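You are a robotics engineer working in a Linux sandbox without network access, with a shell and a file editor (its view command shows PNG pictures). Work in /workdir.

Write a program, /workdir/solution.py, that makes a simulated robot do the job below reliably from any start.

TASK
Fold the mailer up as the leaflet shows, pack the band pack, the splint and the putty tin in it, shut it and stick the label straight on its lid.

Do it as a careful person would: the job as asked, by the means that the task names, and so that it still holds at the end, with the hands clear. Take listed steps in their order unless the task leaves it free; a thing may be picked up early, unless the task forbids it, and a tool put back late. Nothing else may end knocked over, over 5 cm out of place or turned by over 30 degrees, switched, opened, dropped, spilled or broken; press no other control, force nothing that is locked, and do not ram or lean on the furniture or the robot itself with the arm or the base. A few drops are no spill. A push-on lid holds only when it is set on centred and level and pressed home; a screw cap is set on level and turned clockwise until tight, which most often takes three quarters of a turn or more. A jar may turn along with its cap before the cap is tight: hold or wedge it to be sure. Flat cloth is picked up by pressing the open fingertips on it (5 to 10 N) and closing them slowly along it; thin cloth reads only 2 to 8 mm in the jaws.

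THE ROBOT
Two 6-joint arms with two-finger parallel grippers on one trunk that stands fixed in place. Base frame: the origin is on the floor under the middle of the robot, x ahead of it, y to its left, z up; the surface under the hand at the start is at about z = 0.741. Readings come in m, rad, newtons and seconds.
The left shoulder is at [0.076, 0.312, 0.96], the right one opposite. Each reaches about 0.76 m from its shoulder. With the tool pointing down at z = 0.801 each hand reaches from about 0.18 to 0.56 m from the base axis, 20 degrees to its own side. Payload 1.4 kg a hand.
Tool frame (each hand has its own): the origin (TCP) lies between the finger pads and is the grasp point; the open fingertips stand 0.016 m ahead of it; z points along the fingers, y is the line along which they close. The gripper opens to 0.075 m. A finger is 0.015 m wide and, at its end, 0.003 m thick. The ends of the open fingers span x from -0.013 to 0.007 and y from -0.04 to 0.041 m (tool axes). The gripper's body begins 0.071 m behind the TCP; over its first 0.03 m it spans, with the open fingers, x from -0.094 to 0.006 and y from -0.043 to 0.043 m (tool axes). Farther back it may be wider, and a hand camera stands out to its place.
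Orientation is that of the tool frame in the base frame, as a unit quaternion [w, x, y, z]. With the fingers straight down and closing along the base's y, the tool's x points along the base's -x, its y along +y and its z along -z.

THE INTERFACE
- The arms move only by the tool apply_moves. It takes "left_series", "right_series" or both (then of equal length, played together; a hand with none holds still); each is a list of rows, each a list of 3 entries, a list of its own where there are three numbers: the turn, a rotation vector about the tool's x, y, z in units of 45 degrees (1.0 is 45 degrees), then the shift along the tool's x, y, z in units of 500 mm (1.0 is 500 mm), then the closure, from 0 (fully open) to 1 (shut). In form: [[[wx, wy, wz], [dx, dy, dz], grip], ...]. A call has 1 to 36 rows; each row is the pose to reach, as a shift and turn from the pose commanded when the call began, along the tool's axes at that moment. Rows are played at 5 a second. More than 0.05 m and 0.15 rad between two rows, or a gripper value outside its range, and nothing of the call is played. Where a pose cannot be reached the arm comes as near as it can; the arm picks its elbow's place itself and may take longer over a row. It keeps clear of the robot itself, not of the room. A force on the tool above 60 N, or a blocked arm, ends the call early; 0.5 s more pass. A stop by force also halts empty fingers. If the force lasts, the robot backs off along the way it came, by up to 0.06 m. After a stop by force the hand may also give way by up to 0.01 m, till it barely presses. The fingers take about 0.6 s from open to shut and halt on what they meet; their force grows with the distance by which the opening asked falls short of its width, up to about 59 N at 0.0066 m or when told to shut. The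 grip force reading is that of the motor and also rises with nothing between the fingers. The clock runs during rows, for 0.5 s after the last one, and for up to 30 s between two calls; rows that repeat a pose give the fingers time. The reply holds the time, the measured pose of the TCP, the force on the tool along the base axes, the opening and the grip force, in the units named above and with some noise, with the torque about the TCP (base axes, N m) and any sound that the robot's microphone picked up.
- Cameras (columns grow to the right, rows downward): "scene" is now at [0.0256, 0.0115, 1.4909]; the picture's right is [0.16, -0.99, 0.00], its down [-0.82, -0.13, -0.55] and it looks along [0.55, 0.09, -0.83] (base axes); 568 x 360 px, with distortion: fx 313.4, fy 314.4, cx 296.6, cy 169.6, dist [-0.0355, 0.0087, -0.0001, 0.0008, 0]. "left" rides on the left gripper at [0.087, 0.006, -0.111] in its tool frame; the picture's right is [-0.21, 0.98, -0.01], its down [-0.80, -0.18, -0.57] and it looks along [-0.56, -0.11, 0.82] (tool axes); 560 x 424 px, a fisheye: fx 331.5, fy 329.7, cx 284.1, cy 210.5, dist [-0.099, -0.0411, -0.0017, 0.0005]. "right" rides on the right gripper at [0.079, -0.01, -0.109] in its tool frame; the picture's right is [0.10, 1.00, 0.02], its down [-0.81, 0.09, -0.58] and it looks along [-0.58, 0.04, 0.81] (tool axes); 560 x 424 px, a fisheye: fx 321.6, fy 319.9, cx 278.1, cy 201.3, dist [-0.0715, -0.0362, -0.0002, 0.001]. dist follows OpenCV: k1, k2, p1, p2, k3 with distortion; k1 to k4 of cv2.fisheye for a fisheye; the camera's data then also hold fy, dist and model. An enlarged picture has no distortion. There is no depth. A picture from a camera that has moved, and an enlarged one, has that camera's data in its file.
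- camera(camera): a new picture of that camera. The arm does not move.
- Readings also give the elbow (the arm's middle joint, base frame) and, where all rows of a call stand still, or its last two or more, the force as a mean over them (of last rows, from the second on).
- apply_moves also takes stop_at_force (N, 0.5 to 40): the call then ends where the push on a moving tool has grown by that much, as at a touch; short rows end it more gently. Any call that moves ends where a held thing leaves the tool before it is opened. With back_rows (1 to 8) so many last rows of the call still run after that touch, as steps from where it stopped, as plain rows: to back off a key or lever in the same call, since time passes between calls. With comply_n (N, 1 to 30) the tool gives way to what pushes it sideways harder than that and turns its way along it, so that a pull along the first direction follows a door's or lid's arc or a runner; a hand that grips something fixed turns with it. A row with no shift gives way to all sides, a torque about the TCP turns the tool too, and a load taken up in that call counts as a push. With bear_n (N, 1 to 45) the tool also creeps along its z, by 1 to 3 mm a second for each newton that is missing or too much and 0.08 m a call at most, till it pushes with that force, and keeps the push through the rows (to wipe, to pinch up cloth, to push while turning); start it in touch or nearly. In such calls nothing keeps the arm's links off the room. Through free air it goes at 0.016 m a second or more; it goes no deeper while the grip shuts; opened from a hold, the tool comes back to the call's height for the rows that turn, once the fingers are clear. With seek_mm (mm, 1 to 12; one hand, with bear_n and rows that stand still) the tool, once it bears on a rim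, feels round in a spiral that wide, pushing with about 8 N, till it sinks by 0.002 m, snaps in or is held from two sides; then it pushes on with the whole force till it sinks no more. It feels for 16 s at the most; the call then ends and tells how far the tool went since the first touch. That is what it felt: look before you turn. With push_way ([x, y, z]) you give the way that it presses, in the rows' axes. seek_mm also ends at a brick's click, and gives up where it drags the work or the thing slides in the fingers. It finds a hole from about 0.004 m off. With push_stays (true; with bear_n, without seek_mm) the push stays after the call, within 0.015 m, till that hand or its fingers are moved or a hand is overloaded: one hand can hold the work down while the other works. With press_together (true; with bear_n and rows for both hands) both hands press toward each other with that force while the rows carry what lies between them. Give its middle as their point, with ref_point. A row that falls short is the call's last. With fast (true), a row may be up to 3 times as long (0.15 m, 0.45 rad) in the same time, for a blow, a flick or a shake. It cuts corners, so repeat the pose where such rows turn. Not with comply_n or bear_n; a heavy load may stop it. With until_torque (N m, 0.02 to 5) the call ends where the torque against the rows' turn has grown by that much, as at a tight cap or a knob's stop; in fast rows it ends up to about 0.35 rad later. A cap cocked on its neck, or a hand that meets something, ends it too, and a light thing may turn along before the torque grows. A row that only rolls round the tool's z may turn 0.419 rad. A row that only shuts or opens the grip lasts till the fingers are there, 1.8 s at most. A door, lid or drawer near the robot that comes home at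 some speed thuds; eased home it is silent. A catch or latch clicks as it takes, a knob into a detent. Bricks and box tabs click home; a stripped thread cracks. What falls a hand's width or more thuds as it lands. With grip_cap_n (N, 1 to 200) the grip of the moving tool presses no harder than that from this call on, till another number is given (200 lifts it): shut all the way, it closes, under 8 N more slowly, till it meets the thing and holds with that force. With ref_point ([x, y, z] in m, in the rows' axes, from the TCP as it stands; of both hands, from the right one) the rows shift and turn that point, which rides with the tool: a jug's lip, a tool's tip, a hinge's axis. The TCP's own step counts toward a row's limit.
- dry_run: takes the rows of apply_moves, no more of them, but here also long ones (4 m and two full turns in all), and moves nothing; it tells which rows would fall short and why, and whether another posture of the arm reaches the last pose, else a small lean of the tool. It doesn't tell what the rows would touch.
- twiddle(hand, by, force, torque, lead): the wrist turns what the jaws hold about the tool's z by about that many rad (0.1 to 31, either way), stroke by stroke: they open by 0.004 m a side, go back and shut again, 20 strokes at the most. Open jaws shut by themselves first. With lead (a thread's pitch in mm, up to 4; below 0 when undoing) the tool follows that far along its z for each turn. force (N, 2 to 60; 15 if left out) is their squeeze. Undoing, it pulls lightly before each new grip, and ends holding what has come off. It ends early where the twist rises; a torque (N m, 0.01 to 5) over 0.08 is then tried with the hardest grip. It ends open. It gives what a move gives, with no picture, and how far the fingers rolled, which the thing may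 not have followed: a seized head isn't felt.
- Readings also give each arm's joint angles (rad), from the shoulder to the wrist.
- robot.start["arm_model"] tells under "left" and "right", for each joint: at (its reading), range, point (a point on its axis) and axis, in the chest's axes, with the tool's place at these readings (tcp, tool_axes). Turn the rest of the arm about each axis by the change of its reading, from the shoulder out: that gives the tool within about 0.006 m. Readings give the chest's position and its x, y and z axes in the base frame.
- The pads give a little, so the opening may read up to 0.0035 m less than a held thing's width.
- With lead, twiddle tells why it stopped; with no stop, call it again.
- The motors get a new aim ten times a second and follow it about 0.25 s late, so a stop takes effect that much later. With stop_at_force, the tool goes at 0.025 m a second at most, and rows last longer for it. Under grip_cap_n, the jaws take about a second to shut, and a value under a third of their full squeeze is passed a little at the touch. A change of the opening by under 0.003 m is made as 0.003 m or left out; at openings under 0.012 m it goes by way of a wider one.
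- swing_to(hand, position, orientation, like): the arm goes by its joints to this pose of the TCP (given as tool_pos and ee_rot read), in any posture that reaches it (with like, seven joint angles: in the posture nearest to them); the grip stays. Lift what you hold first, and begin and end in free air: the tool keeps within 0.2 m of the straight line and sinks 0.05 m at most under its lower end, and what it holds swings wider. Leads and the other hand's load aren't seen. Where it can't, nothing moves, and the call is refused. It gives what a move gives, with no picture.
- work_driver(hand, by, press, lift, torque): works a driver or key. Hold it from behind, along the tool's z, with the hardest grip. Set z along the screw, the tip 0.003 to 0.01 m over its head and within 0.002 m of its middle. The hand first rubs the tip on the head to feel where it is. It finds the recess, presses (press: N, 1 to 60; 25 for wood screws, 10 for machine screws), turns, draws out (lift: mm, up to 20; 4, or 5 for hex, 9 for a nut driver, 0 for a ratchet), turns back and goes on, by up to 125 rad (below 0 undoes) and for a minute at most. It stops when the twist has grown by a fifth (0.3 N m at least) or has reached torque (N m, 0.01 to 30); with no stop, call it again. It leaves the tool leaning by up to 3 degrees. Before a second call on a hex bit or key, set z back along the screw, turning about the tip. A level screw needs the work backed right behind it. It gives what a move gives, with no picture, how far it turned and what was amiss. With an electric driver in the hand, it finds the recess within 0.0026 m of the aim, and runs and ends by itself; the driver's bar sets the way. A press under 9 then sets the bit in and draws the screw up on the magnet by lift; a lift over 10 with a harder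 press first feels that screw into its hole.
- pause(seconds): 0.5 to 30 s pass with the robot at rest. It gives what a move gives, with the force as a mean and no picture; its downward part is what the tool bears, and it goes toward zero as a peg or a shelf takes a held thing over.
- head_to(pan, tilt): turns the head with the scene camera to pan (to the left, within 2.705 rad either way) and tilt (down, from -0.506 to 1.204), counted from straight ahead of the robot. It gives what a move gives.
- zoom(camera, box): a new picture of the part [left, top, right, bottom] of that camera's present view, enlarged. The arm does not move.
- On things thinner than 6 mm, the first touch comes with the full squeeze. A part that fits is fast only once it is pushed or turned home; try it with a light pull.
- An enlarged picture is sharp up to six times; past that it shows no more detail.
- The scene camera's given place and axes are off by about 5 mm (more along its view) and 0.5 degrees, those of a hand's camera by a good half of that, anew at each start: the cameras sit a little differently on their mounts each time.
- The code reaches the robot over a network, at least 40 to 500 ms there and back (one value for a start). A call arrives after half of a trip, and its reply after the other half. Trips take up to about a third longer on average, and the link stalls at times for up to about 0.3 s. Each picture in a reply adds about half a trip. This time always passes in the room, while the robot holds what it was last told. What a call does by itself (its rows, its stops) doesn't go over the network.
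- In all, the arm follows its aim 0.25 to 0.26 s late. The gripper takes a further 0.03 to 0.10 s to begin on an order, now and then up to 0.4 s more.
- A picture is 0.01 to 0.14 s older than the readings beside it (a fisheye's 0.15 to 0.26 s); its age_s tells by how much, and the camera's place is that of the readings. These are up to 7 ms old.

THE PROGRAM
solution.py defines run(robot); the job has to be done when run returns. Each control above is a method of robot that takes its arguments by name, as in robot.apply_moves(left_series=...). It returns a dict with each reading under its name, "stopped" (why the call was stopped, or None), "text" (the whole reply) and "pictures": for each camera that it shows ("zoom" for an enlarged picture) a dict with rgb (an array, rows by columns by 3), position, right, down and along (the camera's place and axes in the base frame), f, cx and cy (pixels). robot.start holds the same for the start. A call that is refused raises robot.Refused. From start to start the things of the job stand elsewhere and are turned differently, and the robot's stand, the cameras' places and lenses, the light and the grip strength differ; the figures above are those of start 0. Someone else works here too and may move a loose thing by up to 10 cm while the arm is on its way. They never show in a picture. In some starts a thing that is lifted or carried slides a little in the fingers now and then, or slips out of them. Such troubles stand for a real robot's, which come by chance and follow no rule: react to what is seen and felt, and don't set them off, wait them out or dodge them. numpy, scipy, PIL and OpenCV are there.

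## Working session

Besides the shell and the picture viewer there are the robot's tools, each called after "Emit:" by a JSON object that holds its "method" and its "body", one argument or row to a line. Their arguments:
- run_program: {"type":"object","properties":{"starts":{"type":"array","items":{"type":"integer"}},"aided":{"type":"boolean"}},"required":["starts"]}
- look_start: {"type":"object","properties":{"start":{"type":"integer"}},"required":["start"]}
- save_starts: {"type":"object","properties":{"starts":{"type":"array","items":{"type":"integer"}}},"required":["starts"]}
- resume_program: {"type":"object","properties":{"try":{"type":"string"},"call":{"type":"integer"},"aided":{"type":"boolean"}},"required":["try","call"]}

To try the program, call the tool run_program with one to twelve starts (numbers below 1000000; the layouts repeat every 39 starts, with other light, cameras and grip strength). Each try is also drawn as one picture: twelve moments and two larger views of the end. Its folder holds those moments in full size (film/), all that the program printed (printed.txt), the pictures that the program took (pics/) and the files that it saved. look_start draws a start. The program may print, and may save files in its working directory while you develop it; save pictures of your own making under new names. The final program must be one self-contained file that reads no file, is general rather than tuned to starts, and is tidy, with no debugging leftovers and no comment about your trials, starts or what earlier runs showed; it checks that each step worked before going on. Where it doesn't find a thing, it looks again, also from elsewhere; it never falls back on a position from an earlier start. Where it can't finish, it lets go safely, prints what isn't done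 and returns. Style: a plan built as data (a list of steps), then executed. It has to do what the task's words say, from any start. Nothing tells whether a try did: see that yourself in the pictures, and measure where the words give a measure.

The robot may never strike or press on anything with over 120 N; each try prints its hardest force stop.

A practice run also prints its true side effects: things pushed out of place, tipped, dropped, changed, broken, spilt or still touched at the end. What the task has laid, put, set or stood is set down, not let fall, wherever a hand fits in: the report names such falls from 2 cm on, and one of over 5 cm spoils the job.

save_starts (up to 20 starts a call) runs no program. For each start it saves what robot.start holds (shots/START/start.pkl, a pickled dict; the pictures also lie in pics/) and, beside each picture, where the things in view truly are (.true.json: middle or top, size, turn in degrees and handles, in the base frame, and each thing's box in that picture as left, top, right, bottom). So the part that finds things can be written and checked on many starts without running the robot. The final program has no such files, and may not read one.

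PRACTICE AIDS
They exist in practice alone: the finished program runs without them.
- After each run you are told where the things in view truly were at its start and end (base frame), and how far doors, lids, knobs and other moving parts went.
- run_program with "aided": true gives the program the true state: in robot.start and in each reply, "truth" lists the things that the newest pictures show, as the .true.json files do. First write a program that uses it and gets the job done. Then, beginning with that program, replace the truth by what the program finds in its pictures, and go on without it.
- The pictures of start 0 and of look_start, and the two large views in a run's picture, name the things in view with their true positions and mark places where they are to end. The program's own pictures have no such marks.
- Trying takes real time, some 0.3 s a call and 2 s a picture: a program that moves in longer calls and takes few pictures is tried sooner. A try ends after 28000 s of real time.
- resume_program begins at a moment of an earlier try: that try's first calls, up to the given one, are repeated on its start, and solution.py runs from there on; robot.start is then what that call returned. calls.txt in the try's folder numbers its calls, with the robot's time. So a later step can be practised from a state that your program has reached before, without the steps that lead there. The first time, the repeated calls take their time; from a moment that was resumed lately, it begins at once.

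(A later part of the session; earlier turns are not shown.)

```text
truly, parts that move: mailer right front ear turns from 90 (shut) to 0 (open) degrees: -0 at the start, -27.8 to 147.6 on the way, 89.5 at the end; mailer front wall turns from 90 (shut) to 0 (open) degrees: 0 at the start, 0 to 148.3 on the way, 89.3 at the end; mailer right outer wall turns from 90 (shut) to 0 (open) degrees: 0 at the start, -2.3 to 90.8 on the way, 89.6 at the end; mailer right wall top turns from 90 (shut) to 0 (open) degrees: 0 at the start, -0.1 to 79.7 on the way, 79.7 at the end; mailer right inner wall turns from 90 (shut) to 0 (open) degrees: 0 at the start, 0 to 108.5 on the way, 99.5 at the end; mailer right back ear turns from 90 (shut) to 0 (open) degrees: 0 at the start, -35.1 to 142.2 on the way, 89.6 at the end; mailer back wall turns from 90 (shut) to 0 (open) degrees: -0 at the start, -1.4 to 149.8 on the way, 91.1 at the end; mailer left front ear turns from 90 (shut) to 0 (open) degrees: -0 at the start, -27.8 to 147.2 on the way, 89.5 at the end
Done.

start 2029: the program ran to its end; ended at 1480 s after 597 calls; force stops 0; side effects: none; picture: runs/184_start2029/film.png
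truly, at the start (base frame, m): mailer middle [0.412, -0.062, 0.74], turned -66.0 degrees; band pack middle [0.319, -0.31, 0.748], turned -82.0 degrees; mailer inside top [0.415, -0.06, 0.741], turned -66.0 degrees; splint middle [0.418, 0.254, 0.748], turned 110.0 degrees; putty tin middle [0.541, 0.322, 0.748], turned 31.0 degrees; label middle [0.663, -0.359, 0.813], turned -105.0 degrees; mailer right front ear middle [0.38, -0.216, 0.74], turned to -0.0 degrees (shut 90.0, open 0.0); mailer front wall middle [0.327, -0.1, 0.74], turned to 0.0 degrees (shut 90.0, open 0.0); mailer right outer wall middle [0.467, -0.185, 0.74], turned to 0.0 degrees (shut 90.0, open 0.0); mailer right wall top middle [0.481, -0.217, 0.74], turned to 0.0 degrees (shut 90.0, open 0.0); mailer left front ear middle [0.276, 0.017, 0.74], turned to -0.0 degrees (shut 90.0, open 0.0); mailer right inner wall middle [0.495, -0.248, 0.74], turned to 0.0 degrees (shut 90.0, open 0.0); mailer left wall top middle [0.342, 0.093, 0.74], turned to 0.0 degrees (shut 90.0, open 0.0); mailer left inner wall middle [0.328, 0.124, 0.74], turned to 0.0 degrees (shut 90.0, open 0.0); mailer left outer wall middle [0.356, 0.061, 0.74], turned to 0.0 degrees (shut 90.0, open 0.0); mailer right back ear middle [0.547, -0.141, 0.74], turned to 0.0 degrees (shut 90.0, open 0.0)
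truly, at the end (base frame, m): mailer middle [0.416, 0.038, 0.74], turned -96.0 degrees; putty tin middle [0.426, 0.031, 0.751], turned 27.0 degrees; label middle [0.417, 0.018, 0.802], turned -96.0 degrees; mailer left wall top middle [0.428, 0.137, 0.803], turned to 80.2 degrees (shut 90.0, open 0.0); mailer left front ear middle [0.393, 0.141, 0.77], turned to 89.5 degrees (shut 90.0, open 0.0); mailer left outer wall middle [0.428, 0.141, 0.772], turned to 89.6 degrees (shut 90.0, open 0.0); mailer left inner wall middle [0.427, 0.134, 0.773], turned to 99.0 degrees (shut 90.0, open 0.0); mailer left lid wing middle [0.427, 0.13, 0.777], turned to 89.1 degrees (shut 90.0, open 0.0)
truly, parts that move: mailer right front ear turns from 90 (shut) to 0 (open) degrees: -0 at the start, -23.2 to 147.2 on the way, 89.5 at the end; mailer front wall turns from 90 (shut) to 0 (open) degrees: 0 at the start, 0 to 146.5 on the way, 89.3 at the end; mailer right outer wall turns from 90 (shut) to 0 (open) degrees: 0 at the start, -2.1 to 90.8 on the way, 89.6 at the end; mailer right wall top turns from 90 (shut) to 0 (open) degrees: 0 at the start, 0 to 81.5 on the way, 81.5 at the end; mailer left front ear turns from 90 (shut) to 0 (open) degrees: -0 at the start, -23.2 to 147.3 on the way, 89.5 at the end; mailer right inner wall turns from 90 (shut) to 0 (open) degrees: 0 at the start, 0 to 108.1 on the way, 97.8 at the end; mailer left wall top turns from 90 (shut) to 0 (open) degrees: 0 at the start, 0 to 80.2 on the way, 80.2 at the end; mailer left inner wall turns from 90 (shut) to 0 (open) degrees: 0 at the start, 0 to 104.9 on the way, 99 at the end
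Done.

start 2030: the program ran to its end; ended at 1686 s after 644 calls; force stops 0; side effects: none; picture: runs/184_start2030/film.png
truly, at the start (base frame, m): mailer middle [0.359, -0.017, 0.75], turned -85.0 degrees; band pack middle [0.51, -0.392, 0.757], turned 120.0 degrees; mailer inside top [0.363, -0.016, 0.751], turned -85.0 degrees; splint middle [0.675, 0.162, 0.758], turned -128.0 degrees; putty tin middle [0.606, 0.229, 0.757], turned 114.0 degrees; label middle [0.626, -0.321, 0.823], turned -93.0 degrees; mailer right front ear middle [0.278, -0.151, 0.75], turned to -0.0 degrees (shut 90.0, open 0.0); mailer right outer wall middle [0.37, -0.151, 0.75], turned to 0.0 degrees (shut 90.0, open 0.0); mailer right wall top middle [0.373, -0.186, 0.75], turned to 0.0 degrees (shut 90.0, open 0.0); mailer front wall middle [0.267, -0.024, 0.75], turned to 0.0 degrees (shut 90.0, open 0.0); mailer right inner wall middle [0.375, -0.22, 0.75], turned to 0.0 degrees (shut 90.0, open 0.0); mailer right back ear middle [0.461, -0.137, 0.75], turned to 0.0 degrees (shut 90.0, open 0.0); mailer back wall middle [0.452, -0.009, 0.75], turned to -0.0 degrees (shut 90.0, open 0.0); mailer left front ear middle [0.258, 0.103, 0.75], turned to -0.0 degrees (shut 90.0, open 0.0); mailer left outer wall middle [0.348, 0.118, 0.75], turned to 0.0 degrees (shut 90.0, open 0.0); mailer right lid wing middle [0.553, -0.117, 0.75], turned to 0.0 degrees (shut 90.0, open 0.0)
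truly, at the end (base frame, m): mailer middle [0.406, 0.041, 0.75], turned -100.0 degrees; putty tin middle [0.416, 0.037, 0.76], turned 110.0 degrees; label middle [0.403, 0.025, 0.812], turned -99.0 degrees; mailer left wall top middle [0.423, 0.14, 0.813], turned to 80.8 degrees (shut 90.0, open 0.0); mailer left front ear middle [0.389, 0.146, 0.78], turned to 89.5 degrees (shut 90.0, open 0.0); mailer left outer wall middle [0.423, 0.143, 0.781], turned to 89.6 degrees (shut 90.0, open 0.0); mailer left inner wall middle [0.422, 0.136, 0.783], turned to 98.5 degrees (shut 90.0, open 0.0); mailer left lid wing middle [0.422, 0.132, 0.787], turned to 89.1 degrees (shut 90.0, open 0.0)
truly, parts that move: mailer right front ear turns from 90 (shut) to 0 (open) degrees: -0 at the start, -10.2 to 146.9 on the way, 89.5 at the end; mailer right outer wall turns from 90 (shut) to 0 (open) degrees: 0 at the start, 0 to 93.2 on the way, 89.6 at the end; mailer right wall top turns from 90 (shut) to 0 (open) degrees: 0 at the start, 0 to 80.6 on the way, 80.6 at the end; mailer front wall turns from 90 (shut) to 0 (open) degrees: 0 at the start, 0 to 141.6 on the way, 89.3 at the end; mailer right inner wall turns from 90 (shut) to 0 (open) degrees: 0 at the start, 0 to 101.7 on the way, 98.6 at the end; mailer right back ear turns from 90 (shut) to 0 (open) degrees: 0 at the start, -25.4 to 144.2 on the way, 89.6 at the end; mailer back wall turns from 90 (shut) to 0 (open) degrees: -0 at the start, -0.8 to 144 on the way, 91 at the end; mailer left front ear turns from 90 (shut) to 0 (open) degrees: -0 at the start, -10.1 to 148.7 on the way, 89.5 at the end
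Could not make room: the putty tin has been moved.
Done.

start 2031: the program ran to its end; ended at 1578 s after 681 calls; force stops 0; side effects: none; picture: runs/184_start2031/film.png
truly, at the start (base frame, m): mailer middle [0.408, -0.012, 0.748], turned -125.0 degrees; band pack middle [0.351, 0.244, 0.756], turned -4.0 degrees; mailer inside top [0.412, -0.015, 0.75], turned -125.0 degrees; splint middle [0.482, -0.425, 0.755], turned 66.0 degrees; putty tin middle [0.627, 0.16, 0.756], turned 38.0 degrees; label middle [0.662, -0.281, 0.822], turned -62.0 degrees; mailer front wall middle [0.332, 0.04, 0.748], turned to 0.0 degrees (shut 90.0, open 0.0); mailer left front ear middle [0.405, 0.145, 0.748], turned to -0.0 degrees (shut 90.0, open 0.0); mailer right inner wall middle [0.292, -0.18, 0.748], turned to 0.0 degrees (shut 90.0, open 0.0); mailer right wall top middle [0.312, -0.152, 0.748], turned to 0.0 degrees (shut 90.0, open 0.0); mailer right outer wall middle [0.332, -0.123, 0.748], turned to 0.0 degrees (shut 90.0, open 0.0); mailer left outer wall middle [0.485, 0.099, 0.748], turned to 0.0 degrees (shut 90.0, open 0.0); mailer right front ear middle [0.26, -0.065, 0.748], turned to -0.0 degrees (shut 90.0, open 0.0); mailer left wall top middle [0.505, 0.128, 0.748], turned to 0.0 degrees (shut 90.0, open 0.0); mailer right back ear middle [0.411, -0.169, 0.748], turned to 0.0 degrees (shut 90.0, open 0.0); mailer left inner wall middle [0.524, 0.156, 0.748], turned to 0.0 degrees (shut 90.0, open 0.0)
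truly, at the end (base frame, m): mailer middle [0.408, 0.045, 0.748], turned -89.0 degrees; putty tin middle [0.424, 0.053, 0.759], turned 51.0 degrees; label middle [0.408, 0.028, 0.811], turned -87.0 degrees; mailer left wall top middle [0.406, 0.145, 0.812], turned to 79.4 degrees (shut 90.0, open 0.0); mailer left front ear middle [0.372, 0.144, 0.779], turned to 89.6 degrees (shut 90.0, open 0.0); mailer left outer wall middle [0.406, 0.148, 0.78], turned to 89.7 degrees (shut 90.0, open 0.0); mailer left inner wall middle [0.406, 0.141, 0.782], turned to 99.8 degrees (shut 90.0, open 0.0); mailer left lid wing middle [0.407, 0.137, 0.786], turned to 89.1 degrees (shut 90.0, open 0.0); mailer right wall top middle [0.409, -0.055, 0.812], turned to 80.2 degrees (shut 90.0, open 0.0)
truly, parts that move: mailer front wall turns from 90 (shut) to 0 (open) degrees: 0 at the start, 0 to 153.9 on the way, 89.3 at the end; mailer left front ear turns from 90 (shut) to 0 (open) degrees: -0 at the start, -50 to 145.6 on the way, 89.6 at the end; mailer right inner wall turns from 90 (shut) to 0 (open) degrees: 0 at the start, -0.3 to 110.5 on the way, 99 at the end; mailer right wall top turns from 90 (shut) to 0 (open) degrees: 0 at the start, 0 to 90.8 on the way, 80.2 at the end; mailer right outer wall turns from 90 (shut) to 0 (open) degrees: 0 at the start, -0.1 to 91.3 on the way, 89.6 at the end; mailer left outer wall turns from 90 (shut) to 0 (open) degrees: 0 at the start, -1.9 to 90.5 on the way, 89.7 at the end; mailer right front ear turns from 90 (shut) to 0 (open) degrees: -0 at the start, -50 to 146.1 on the way, 89.5 at the end; mailer left wall top turns from 90 (shut) to 0 (open) degrees: 0 at the start, -0.6 to 84.4 on the way, 79.4 at the end
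Done.

start 2032: the program ran to its end; ended at 1632 s after 656 calls; force stops 0; side effects: none; picture: runs/184_start2032/film.png
truly, at the start (base frame, m): mailer middle [0.344, 0.091, 0.734], turned -80.0 degrees; band pack middle [0.456, -0.191, 0.742], turned 62.0 degrees; mailer inside top [0.348, 0.091, 0.736], turned -80.0 degrees; splint middle [0.515, 0.325, 0.742], turned 17.0 degrees; putty tin middle [0.323, 0.367, 0.742], turned -177.0 degrees; label middle [0.605, -0.108, 0.808], turned -70.0 degrees; mailer left back ear middle [0.412, 0.232, 0.734], turned to 0.0 degrees (shut 90.0, open 0.0); mailer left outer wall middle [0.321, 0.224, 0.734], turned to 0.0 degrees (shut 90.0, open 0.0); mailer left wall top middle [0.315, 0.258, 0.734], turned to 0.0 degrees (shut 90.0, open 0.0); mailer left inner wall middle [0.309, 0.292, 0.734], turned to 0.0 degrees (shut 90.0, open 0.0); mailer left lid wing middle [0.507, 0.236, 0.734], turned to 0.0 degrees (shut 90.0, open 0.0); mailer back wall middle [0.436, 0.107, 0.734], turned to -0.0 degrees (shut 90.0, open 0.0); mailer left front ear middle [0.232, 0.201, 0.734], turned to -0.0 degrees (shut 90.0, open 0.0); mailer lid middle [0.526, 0.122, 0.734], turned to -0.0 degrees (shut 90.0, open 0.0); mailer front wall middle [0.252, 0.075, 0.734], turned to 0.0 degrees (shut 90.0, open 0.0); mailer tuck flap middle [0.612, 0.137, 0.734], turned to -0.0 degrees (shut 90.0, open 0.0)
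truly, at the end (base frame, m): mailer middle [0.412, 0.042, 0.734], turned -91.0 degrees; putty tin middle [0.42, 0.039, 0.745], turned -174.0 degrees; label middle [0.412, 0.026, 0.797], turned -89.0 degrees; mailer left wall top middle [0.414, 0.142, 0.798], turned to 78.9 degrees (shut 90.0, open 0.0); mailer left front ear middle [0.379, 0.143, 0.765], turned to 89.6 degrees (shut 90.0, open 0.0); mailer left outer wall middle [0.414, 0.146, 0.766], turned to 89.7 degrees (shut 90.0, open 0.0); mailer left inner wall middle [0.414, 0.138, 0.768], turned to 100.3 degrees (shut 90.0, open 0.0); mailer left lid wing middle [0.414, 0.134, 0.772], turned to 89.1 degrees (shut 90.0, open 0.0)
truly, parts that move: mailer left back ear turns from 90 (shut) to 0 (open) degrees: 0 at the start, -48.9 to 144.5 on the way, 89.6 at the end; mailer left outer wall turns from 90 (shut) to 0 (open) degrees: 0 at the start, 0 to 91 on the way, 89.7 at the end; mailer left wall top turns from 90 (shut) to 0 (open) degrees: 0 at the start, 0 to 79.7 on the way, 78.9 at the end; mailer left inner wall turns from 90 (shut) to 0 (open) degrees: 0 at the start, 0 to 112.1 on the way, 100.3 at the end; mailer left lid wing turns from 90 (shut) to 0 (open) degrees: 0 at the start, -0.6 to 146.9 on the way, 89.1 at the end; mailer back wall turns from 90 (shut) to 0 (open) degrees: -0 at the start, -0.7 to 153.1 on the way, 91.1 at the end; mailer left front ear turns from 90 (shut) to 0 (open) degrees: -0 at the start, -52.3 to 149.3 on the way, 89.6 at the end; mailer lid turns from 90 (shut) to 0 (open) degrees: -0 at the start, -1.3 to 91.1 on the way, 91.1 at the end
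Could not pack the putty tin: the putty tin has been moved.
Done.

start 2033: the program ran to its end; ended at 1691 s after 634 calls; force stops 0; side effects: none; picture: runs/184_start2033/film.png
truly, at the start (base frame, m): mailer middle [0.335, 0.062, 0.746], turned -84.0 degrees; band pack middle [0.52, 0.307, 0.754], turned 88.0 degrees; mailer inside top [0.339, 0.062, 0.748], turned -84.0 degrees; splint middle [0.279, 0.351, 0.754], turned -38.0 degrees; putty tin middle [0.341, -0.392, 0.754], turned -83.0 degrees; label middle [0.514, -0.235, 0.82], turned -58.0 degrees; mailer left outer wall middle [0.321, 0.196, 0.746], turned to 0.0 degrees (shut 90.0, open 0.0); mailer left wall top middle [0.318, 0.231, 0.746], turned to 0.0 degrees (shut 90.0, open 0.0); mailer left inner wall middle [0.315, 0.265, 0.746], turned to 0.0 degrees (shut 90.0, open 0.0); mailer left back ear middle [0.413, 0.197, 0.746], turned to 0.0 degrees (shut 90.0, open 0.0); mailer left front ear middle [0.231, 0.179, 0.746], turned to -0.0 degrees (shut 90.0, open 0.0); mailer right front ear middle [0.256, -0.074, 0.746], turned to -0.0 degrees (shut 90.0, open 0.0); mailer back wall middle [0.427, 0.071, 0.746], turned to -0.0 degrees (shut 90.0, open 0.0); mailer left lid wing middle [0.508, 0.195, 0.746], turned to 0.0 degrees (shut 90.0, open 0.0); mailer front wall middle [0.242, 0.053, 0.746], turned to 0.0 degrees (shut 90.0, open 0.0); mailer right outer wall middle [0.348, -0.073, 0.746], turned to 0.0 degrees (shut 90.0, open 0.0)
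truly, at the end (base frame, m): mailer middle [0.403, 0.088, 0.746], turned -92.0 degrees; splint middle [0.411, 0.145, 0.757], turned -2.0 degrees; label middle [0.402, 0.075, 0.809], turned -91.0 degrees; mailer left wall top middle [0.407, 0.188, 0.81], turned to 79.0 degrees (shut 90.0, open 0.0); mailer left front ear middle [0.373, 0.189, 0.777], turned to 89.6 degrees (shut 90.0, open 0.0); mailer left outer wall middle [0.407, 0.191, 0.778], turned to 89.7 degrees (shut 90.0, open 0.0); mailer left inner wall middle [0.407, 0.184, 0.779], turned to 100.2 degrees (shut 90.0, open 0.0); mailer left lid wing middle [0.407, 0.18, 0.783], turned to 89.1 degrees (shut 90.0, open 0.0); label feeder middle [0.545, -0.215, 0.782], turned -58.0 degrees; mailer front wall middle [0.341, 0.09, 0.777], turned to 89.3 degrees (shut 90.0, open 0.0); mailer tuck flap middle [0.344, 0.09, 0.776], turned to 88.5 degrees (shut 90.0, open 0.0); mailer lid middle [0.404, 0.088, 0.807], turned to 91.1 degrees (shut 90.0, open 0.0)
truly, parts that move: mailer left outer wall turns from 90 (shut) to 0 (open) degrees: 0 at the start, -0.1 to 90.7 on the way, 89.7 at the end; mailer left wall top turns from 90 (shut) to 0 (open) degrees: 0 at the start, 0 to 80.2 on the way, 79 at the end; mailer left inner wall turns from 90 (shut) to 0 (open) degrees: 0 at the start, 0 to 111.6 on the way, 100.2 at the end; mailer left back ear turns from 90 (shut) to 0 (open) degrees: 0 at the start, -45.9 to 141.8 on the way, 89.6 at the end; mailer left front ear turns from 90 (shut) to 0 (open) degrees: -0 at the start, -44.7 to 146.2 on the way, 89.6 at the end; mailer right front ear turns from 90 (shut) to 0 (open) degrees: -0 at the start, -44.7 to 146.8 on the way, 89.5 at the end; mailer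 back wall turns from 90 (shut) to 0 (open) degrees: -0 at the start, -1.1 to 152.2 on the way, 91.1 at the end; mailer left lid wing turns from 90 (shut) to 0 (open) degrees: 0 at the start, 0 to 144.9 on the way, 89.1 at the end
Done.
```

```bash
cd /workdir && cmp solution.py runs/184_start2033/solution.py && echo same && python3 -c "import ast;ast.parse(open('solution.py').read());print('ok')" && wc -l solution.py && grep -n "open(\|truth\|imwrite\|np.save\|pickle" solution.py | head; ls runs/184_start2028 runs/184_start2033; for s in $(seq 2022 2033); do echo "== $s"; tail -n 4 runs/184_start$s/printed.txt; done
```

```text
same
ok
2980 solution.py
runs/184_start2028:
calls.txt
film
film.png
pics
printed.txt
solution.py

runs/184_start2033:
calls.txt
film
film.png
pics
printed.txt
solution.py
== 2022
Done.
== 2023
Done.
== 2024
Could not pack the band pack: the band pack has been moved.
Done.
== 2025
Done.
== 2026
Could not pack the splint: the splint is not between the fingers.
Done.
== 2027
Done.
== 2028
Done.
== 2029
Done.
== 2030
Could not make room: the putty tin has been moved.
Done.
== 2031
Done.
== 2032
Could not pack the putty tin: the putty tin has been moved.
Done.
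== 2033
Done.
```

```bash
cd /workdir && python3 -c "
from PIL import Image
im=Image.open('runs/184_start2028/film.png');print(im.size)
"; ls runs/184_start2028/film
```

```text
(1280, 1000)
00_0s.png
01_17s.png
02_69s.png
03_138s.png
04_223s.png
05_363s.png
06_534s.png
07_670s.png
08_834s.png
09_1089s.png
10_1348s.png
11_1574s.png
```

View /workdir/runs/184_start2028/film.png

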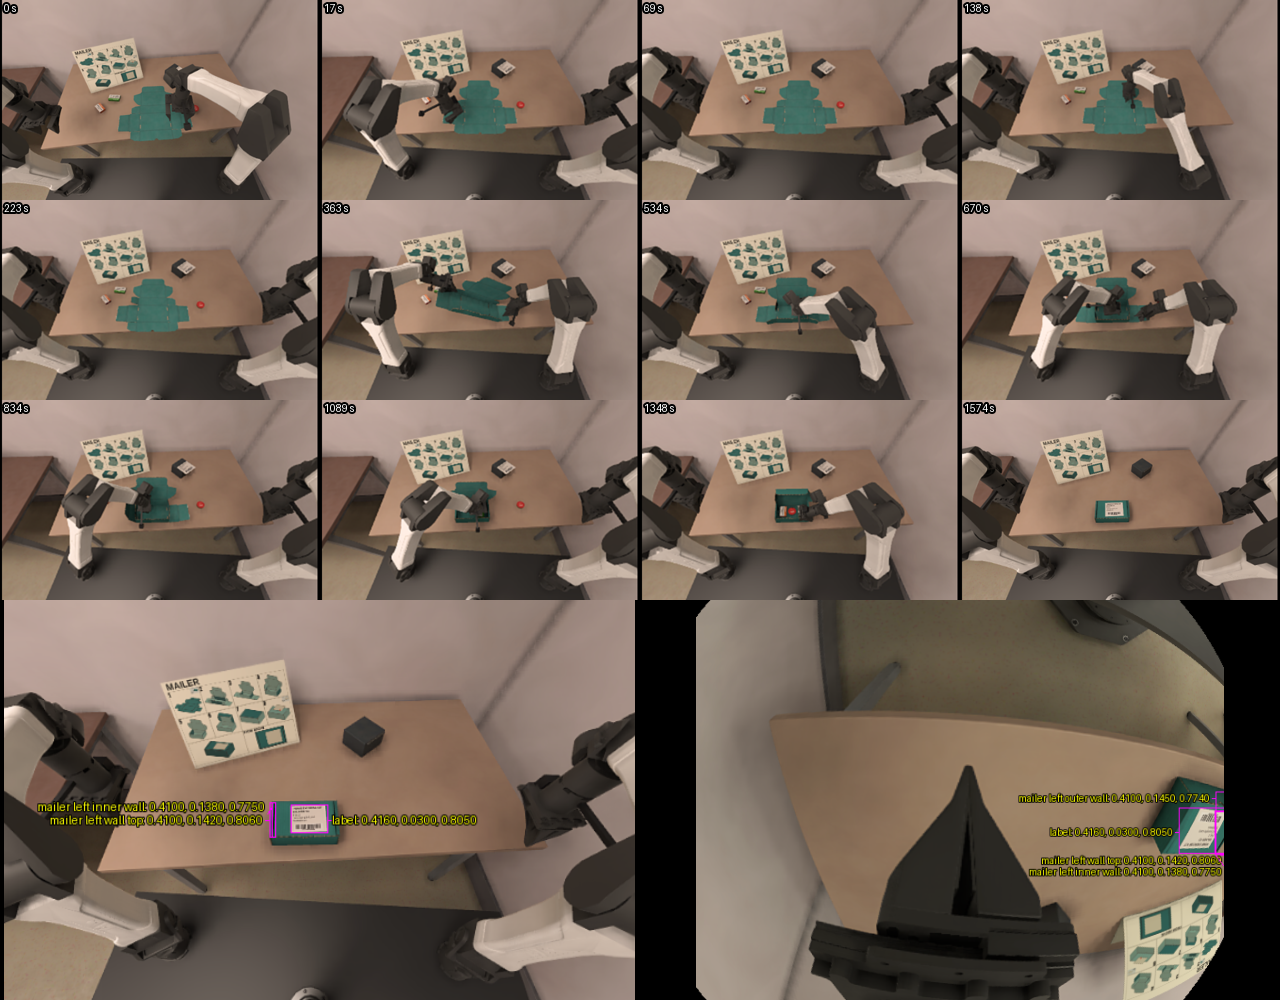

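```bash
cd /workdir && python3 -c "
from PIL import Image, ImageDraw
import glob
W,H=480,360
out=Image.new('RGB',(W*4,H*3))
for i,s in enumerate(range(2022,2034)):
    f=sorted(glob.glob(f'runs/184_start{s}/film/*.png'))[-1]
    im=Image.open(f).convert('RGB');w,h=im.size
    im=im.crop((int(w*.24),int(h*.14),int(w*.76),int(h*.76))).resize((W,H),Image.LANCZOS)
    ImageDraw.Draw(im).text((5,5),str(s),fill=(255,255,0))
    out.paste(im,((i%4)*W,(i//4)*H))
out.save('/tmp/ends184.png')
"
```

```text
(no output)
```

View /tmp/ends184.png

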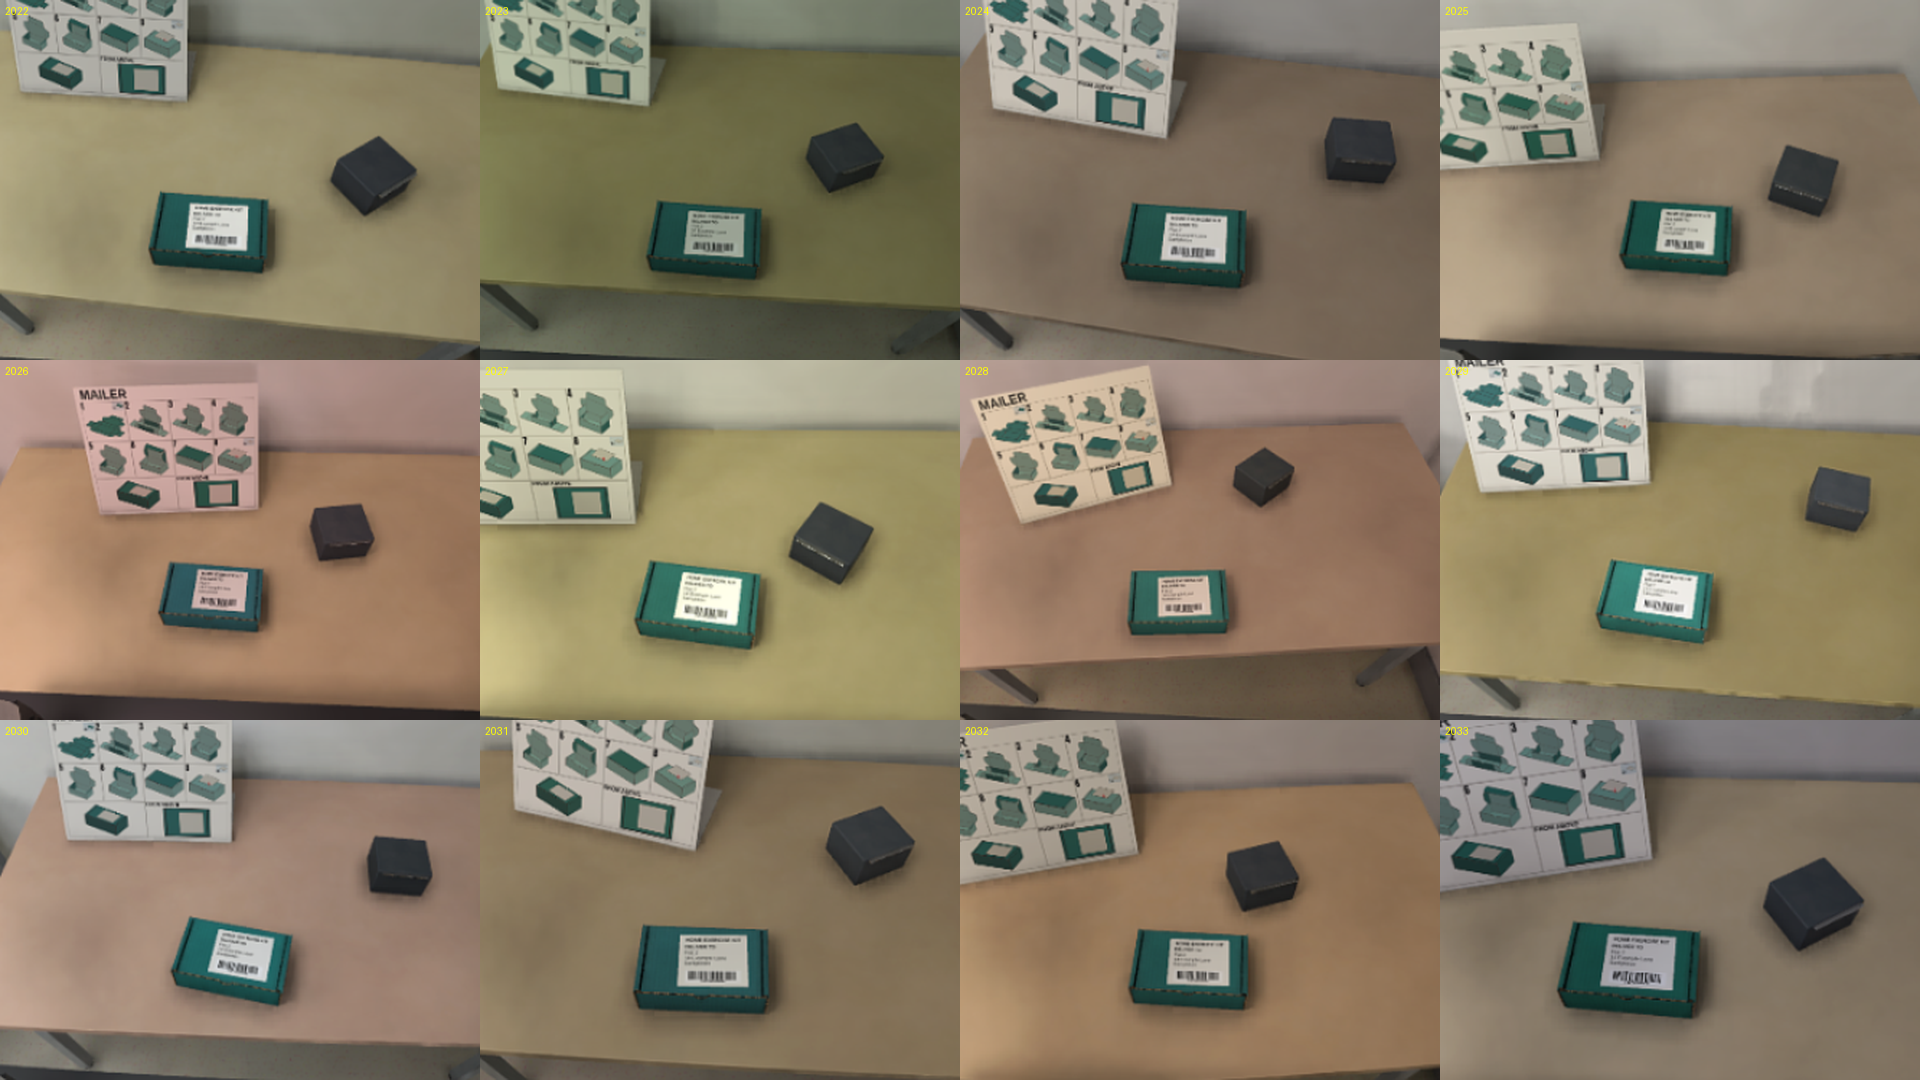

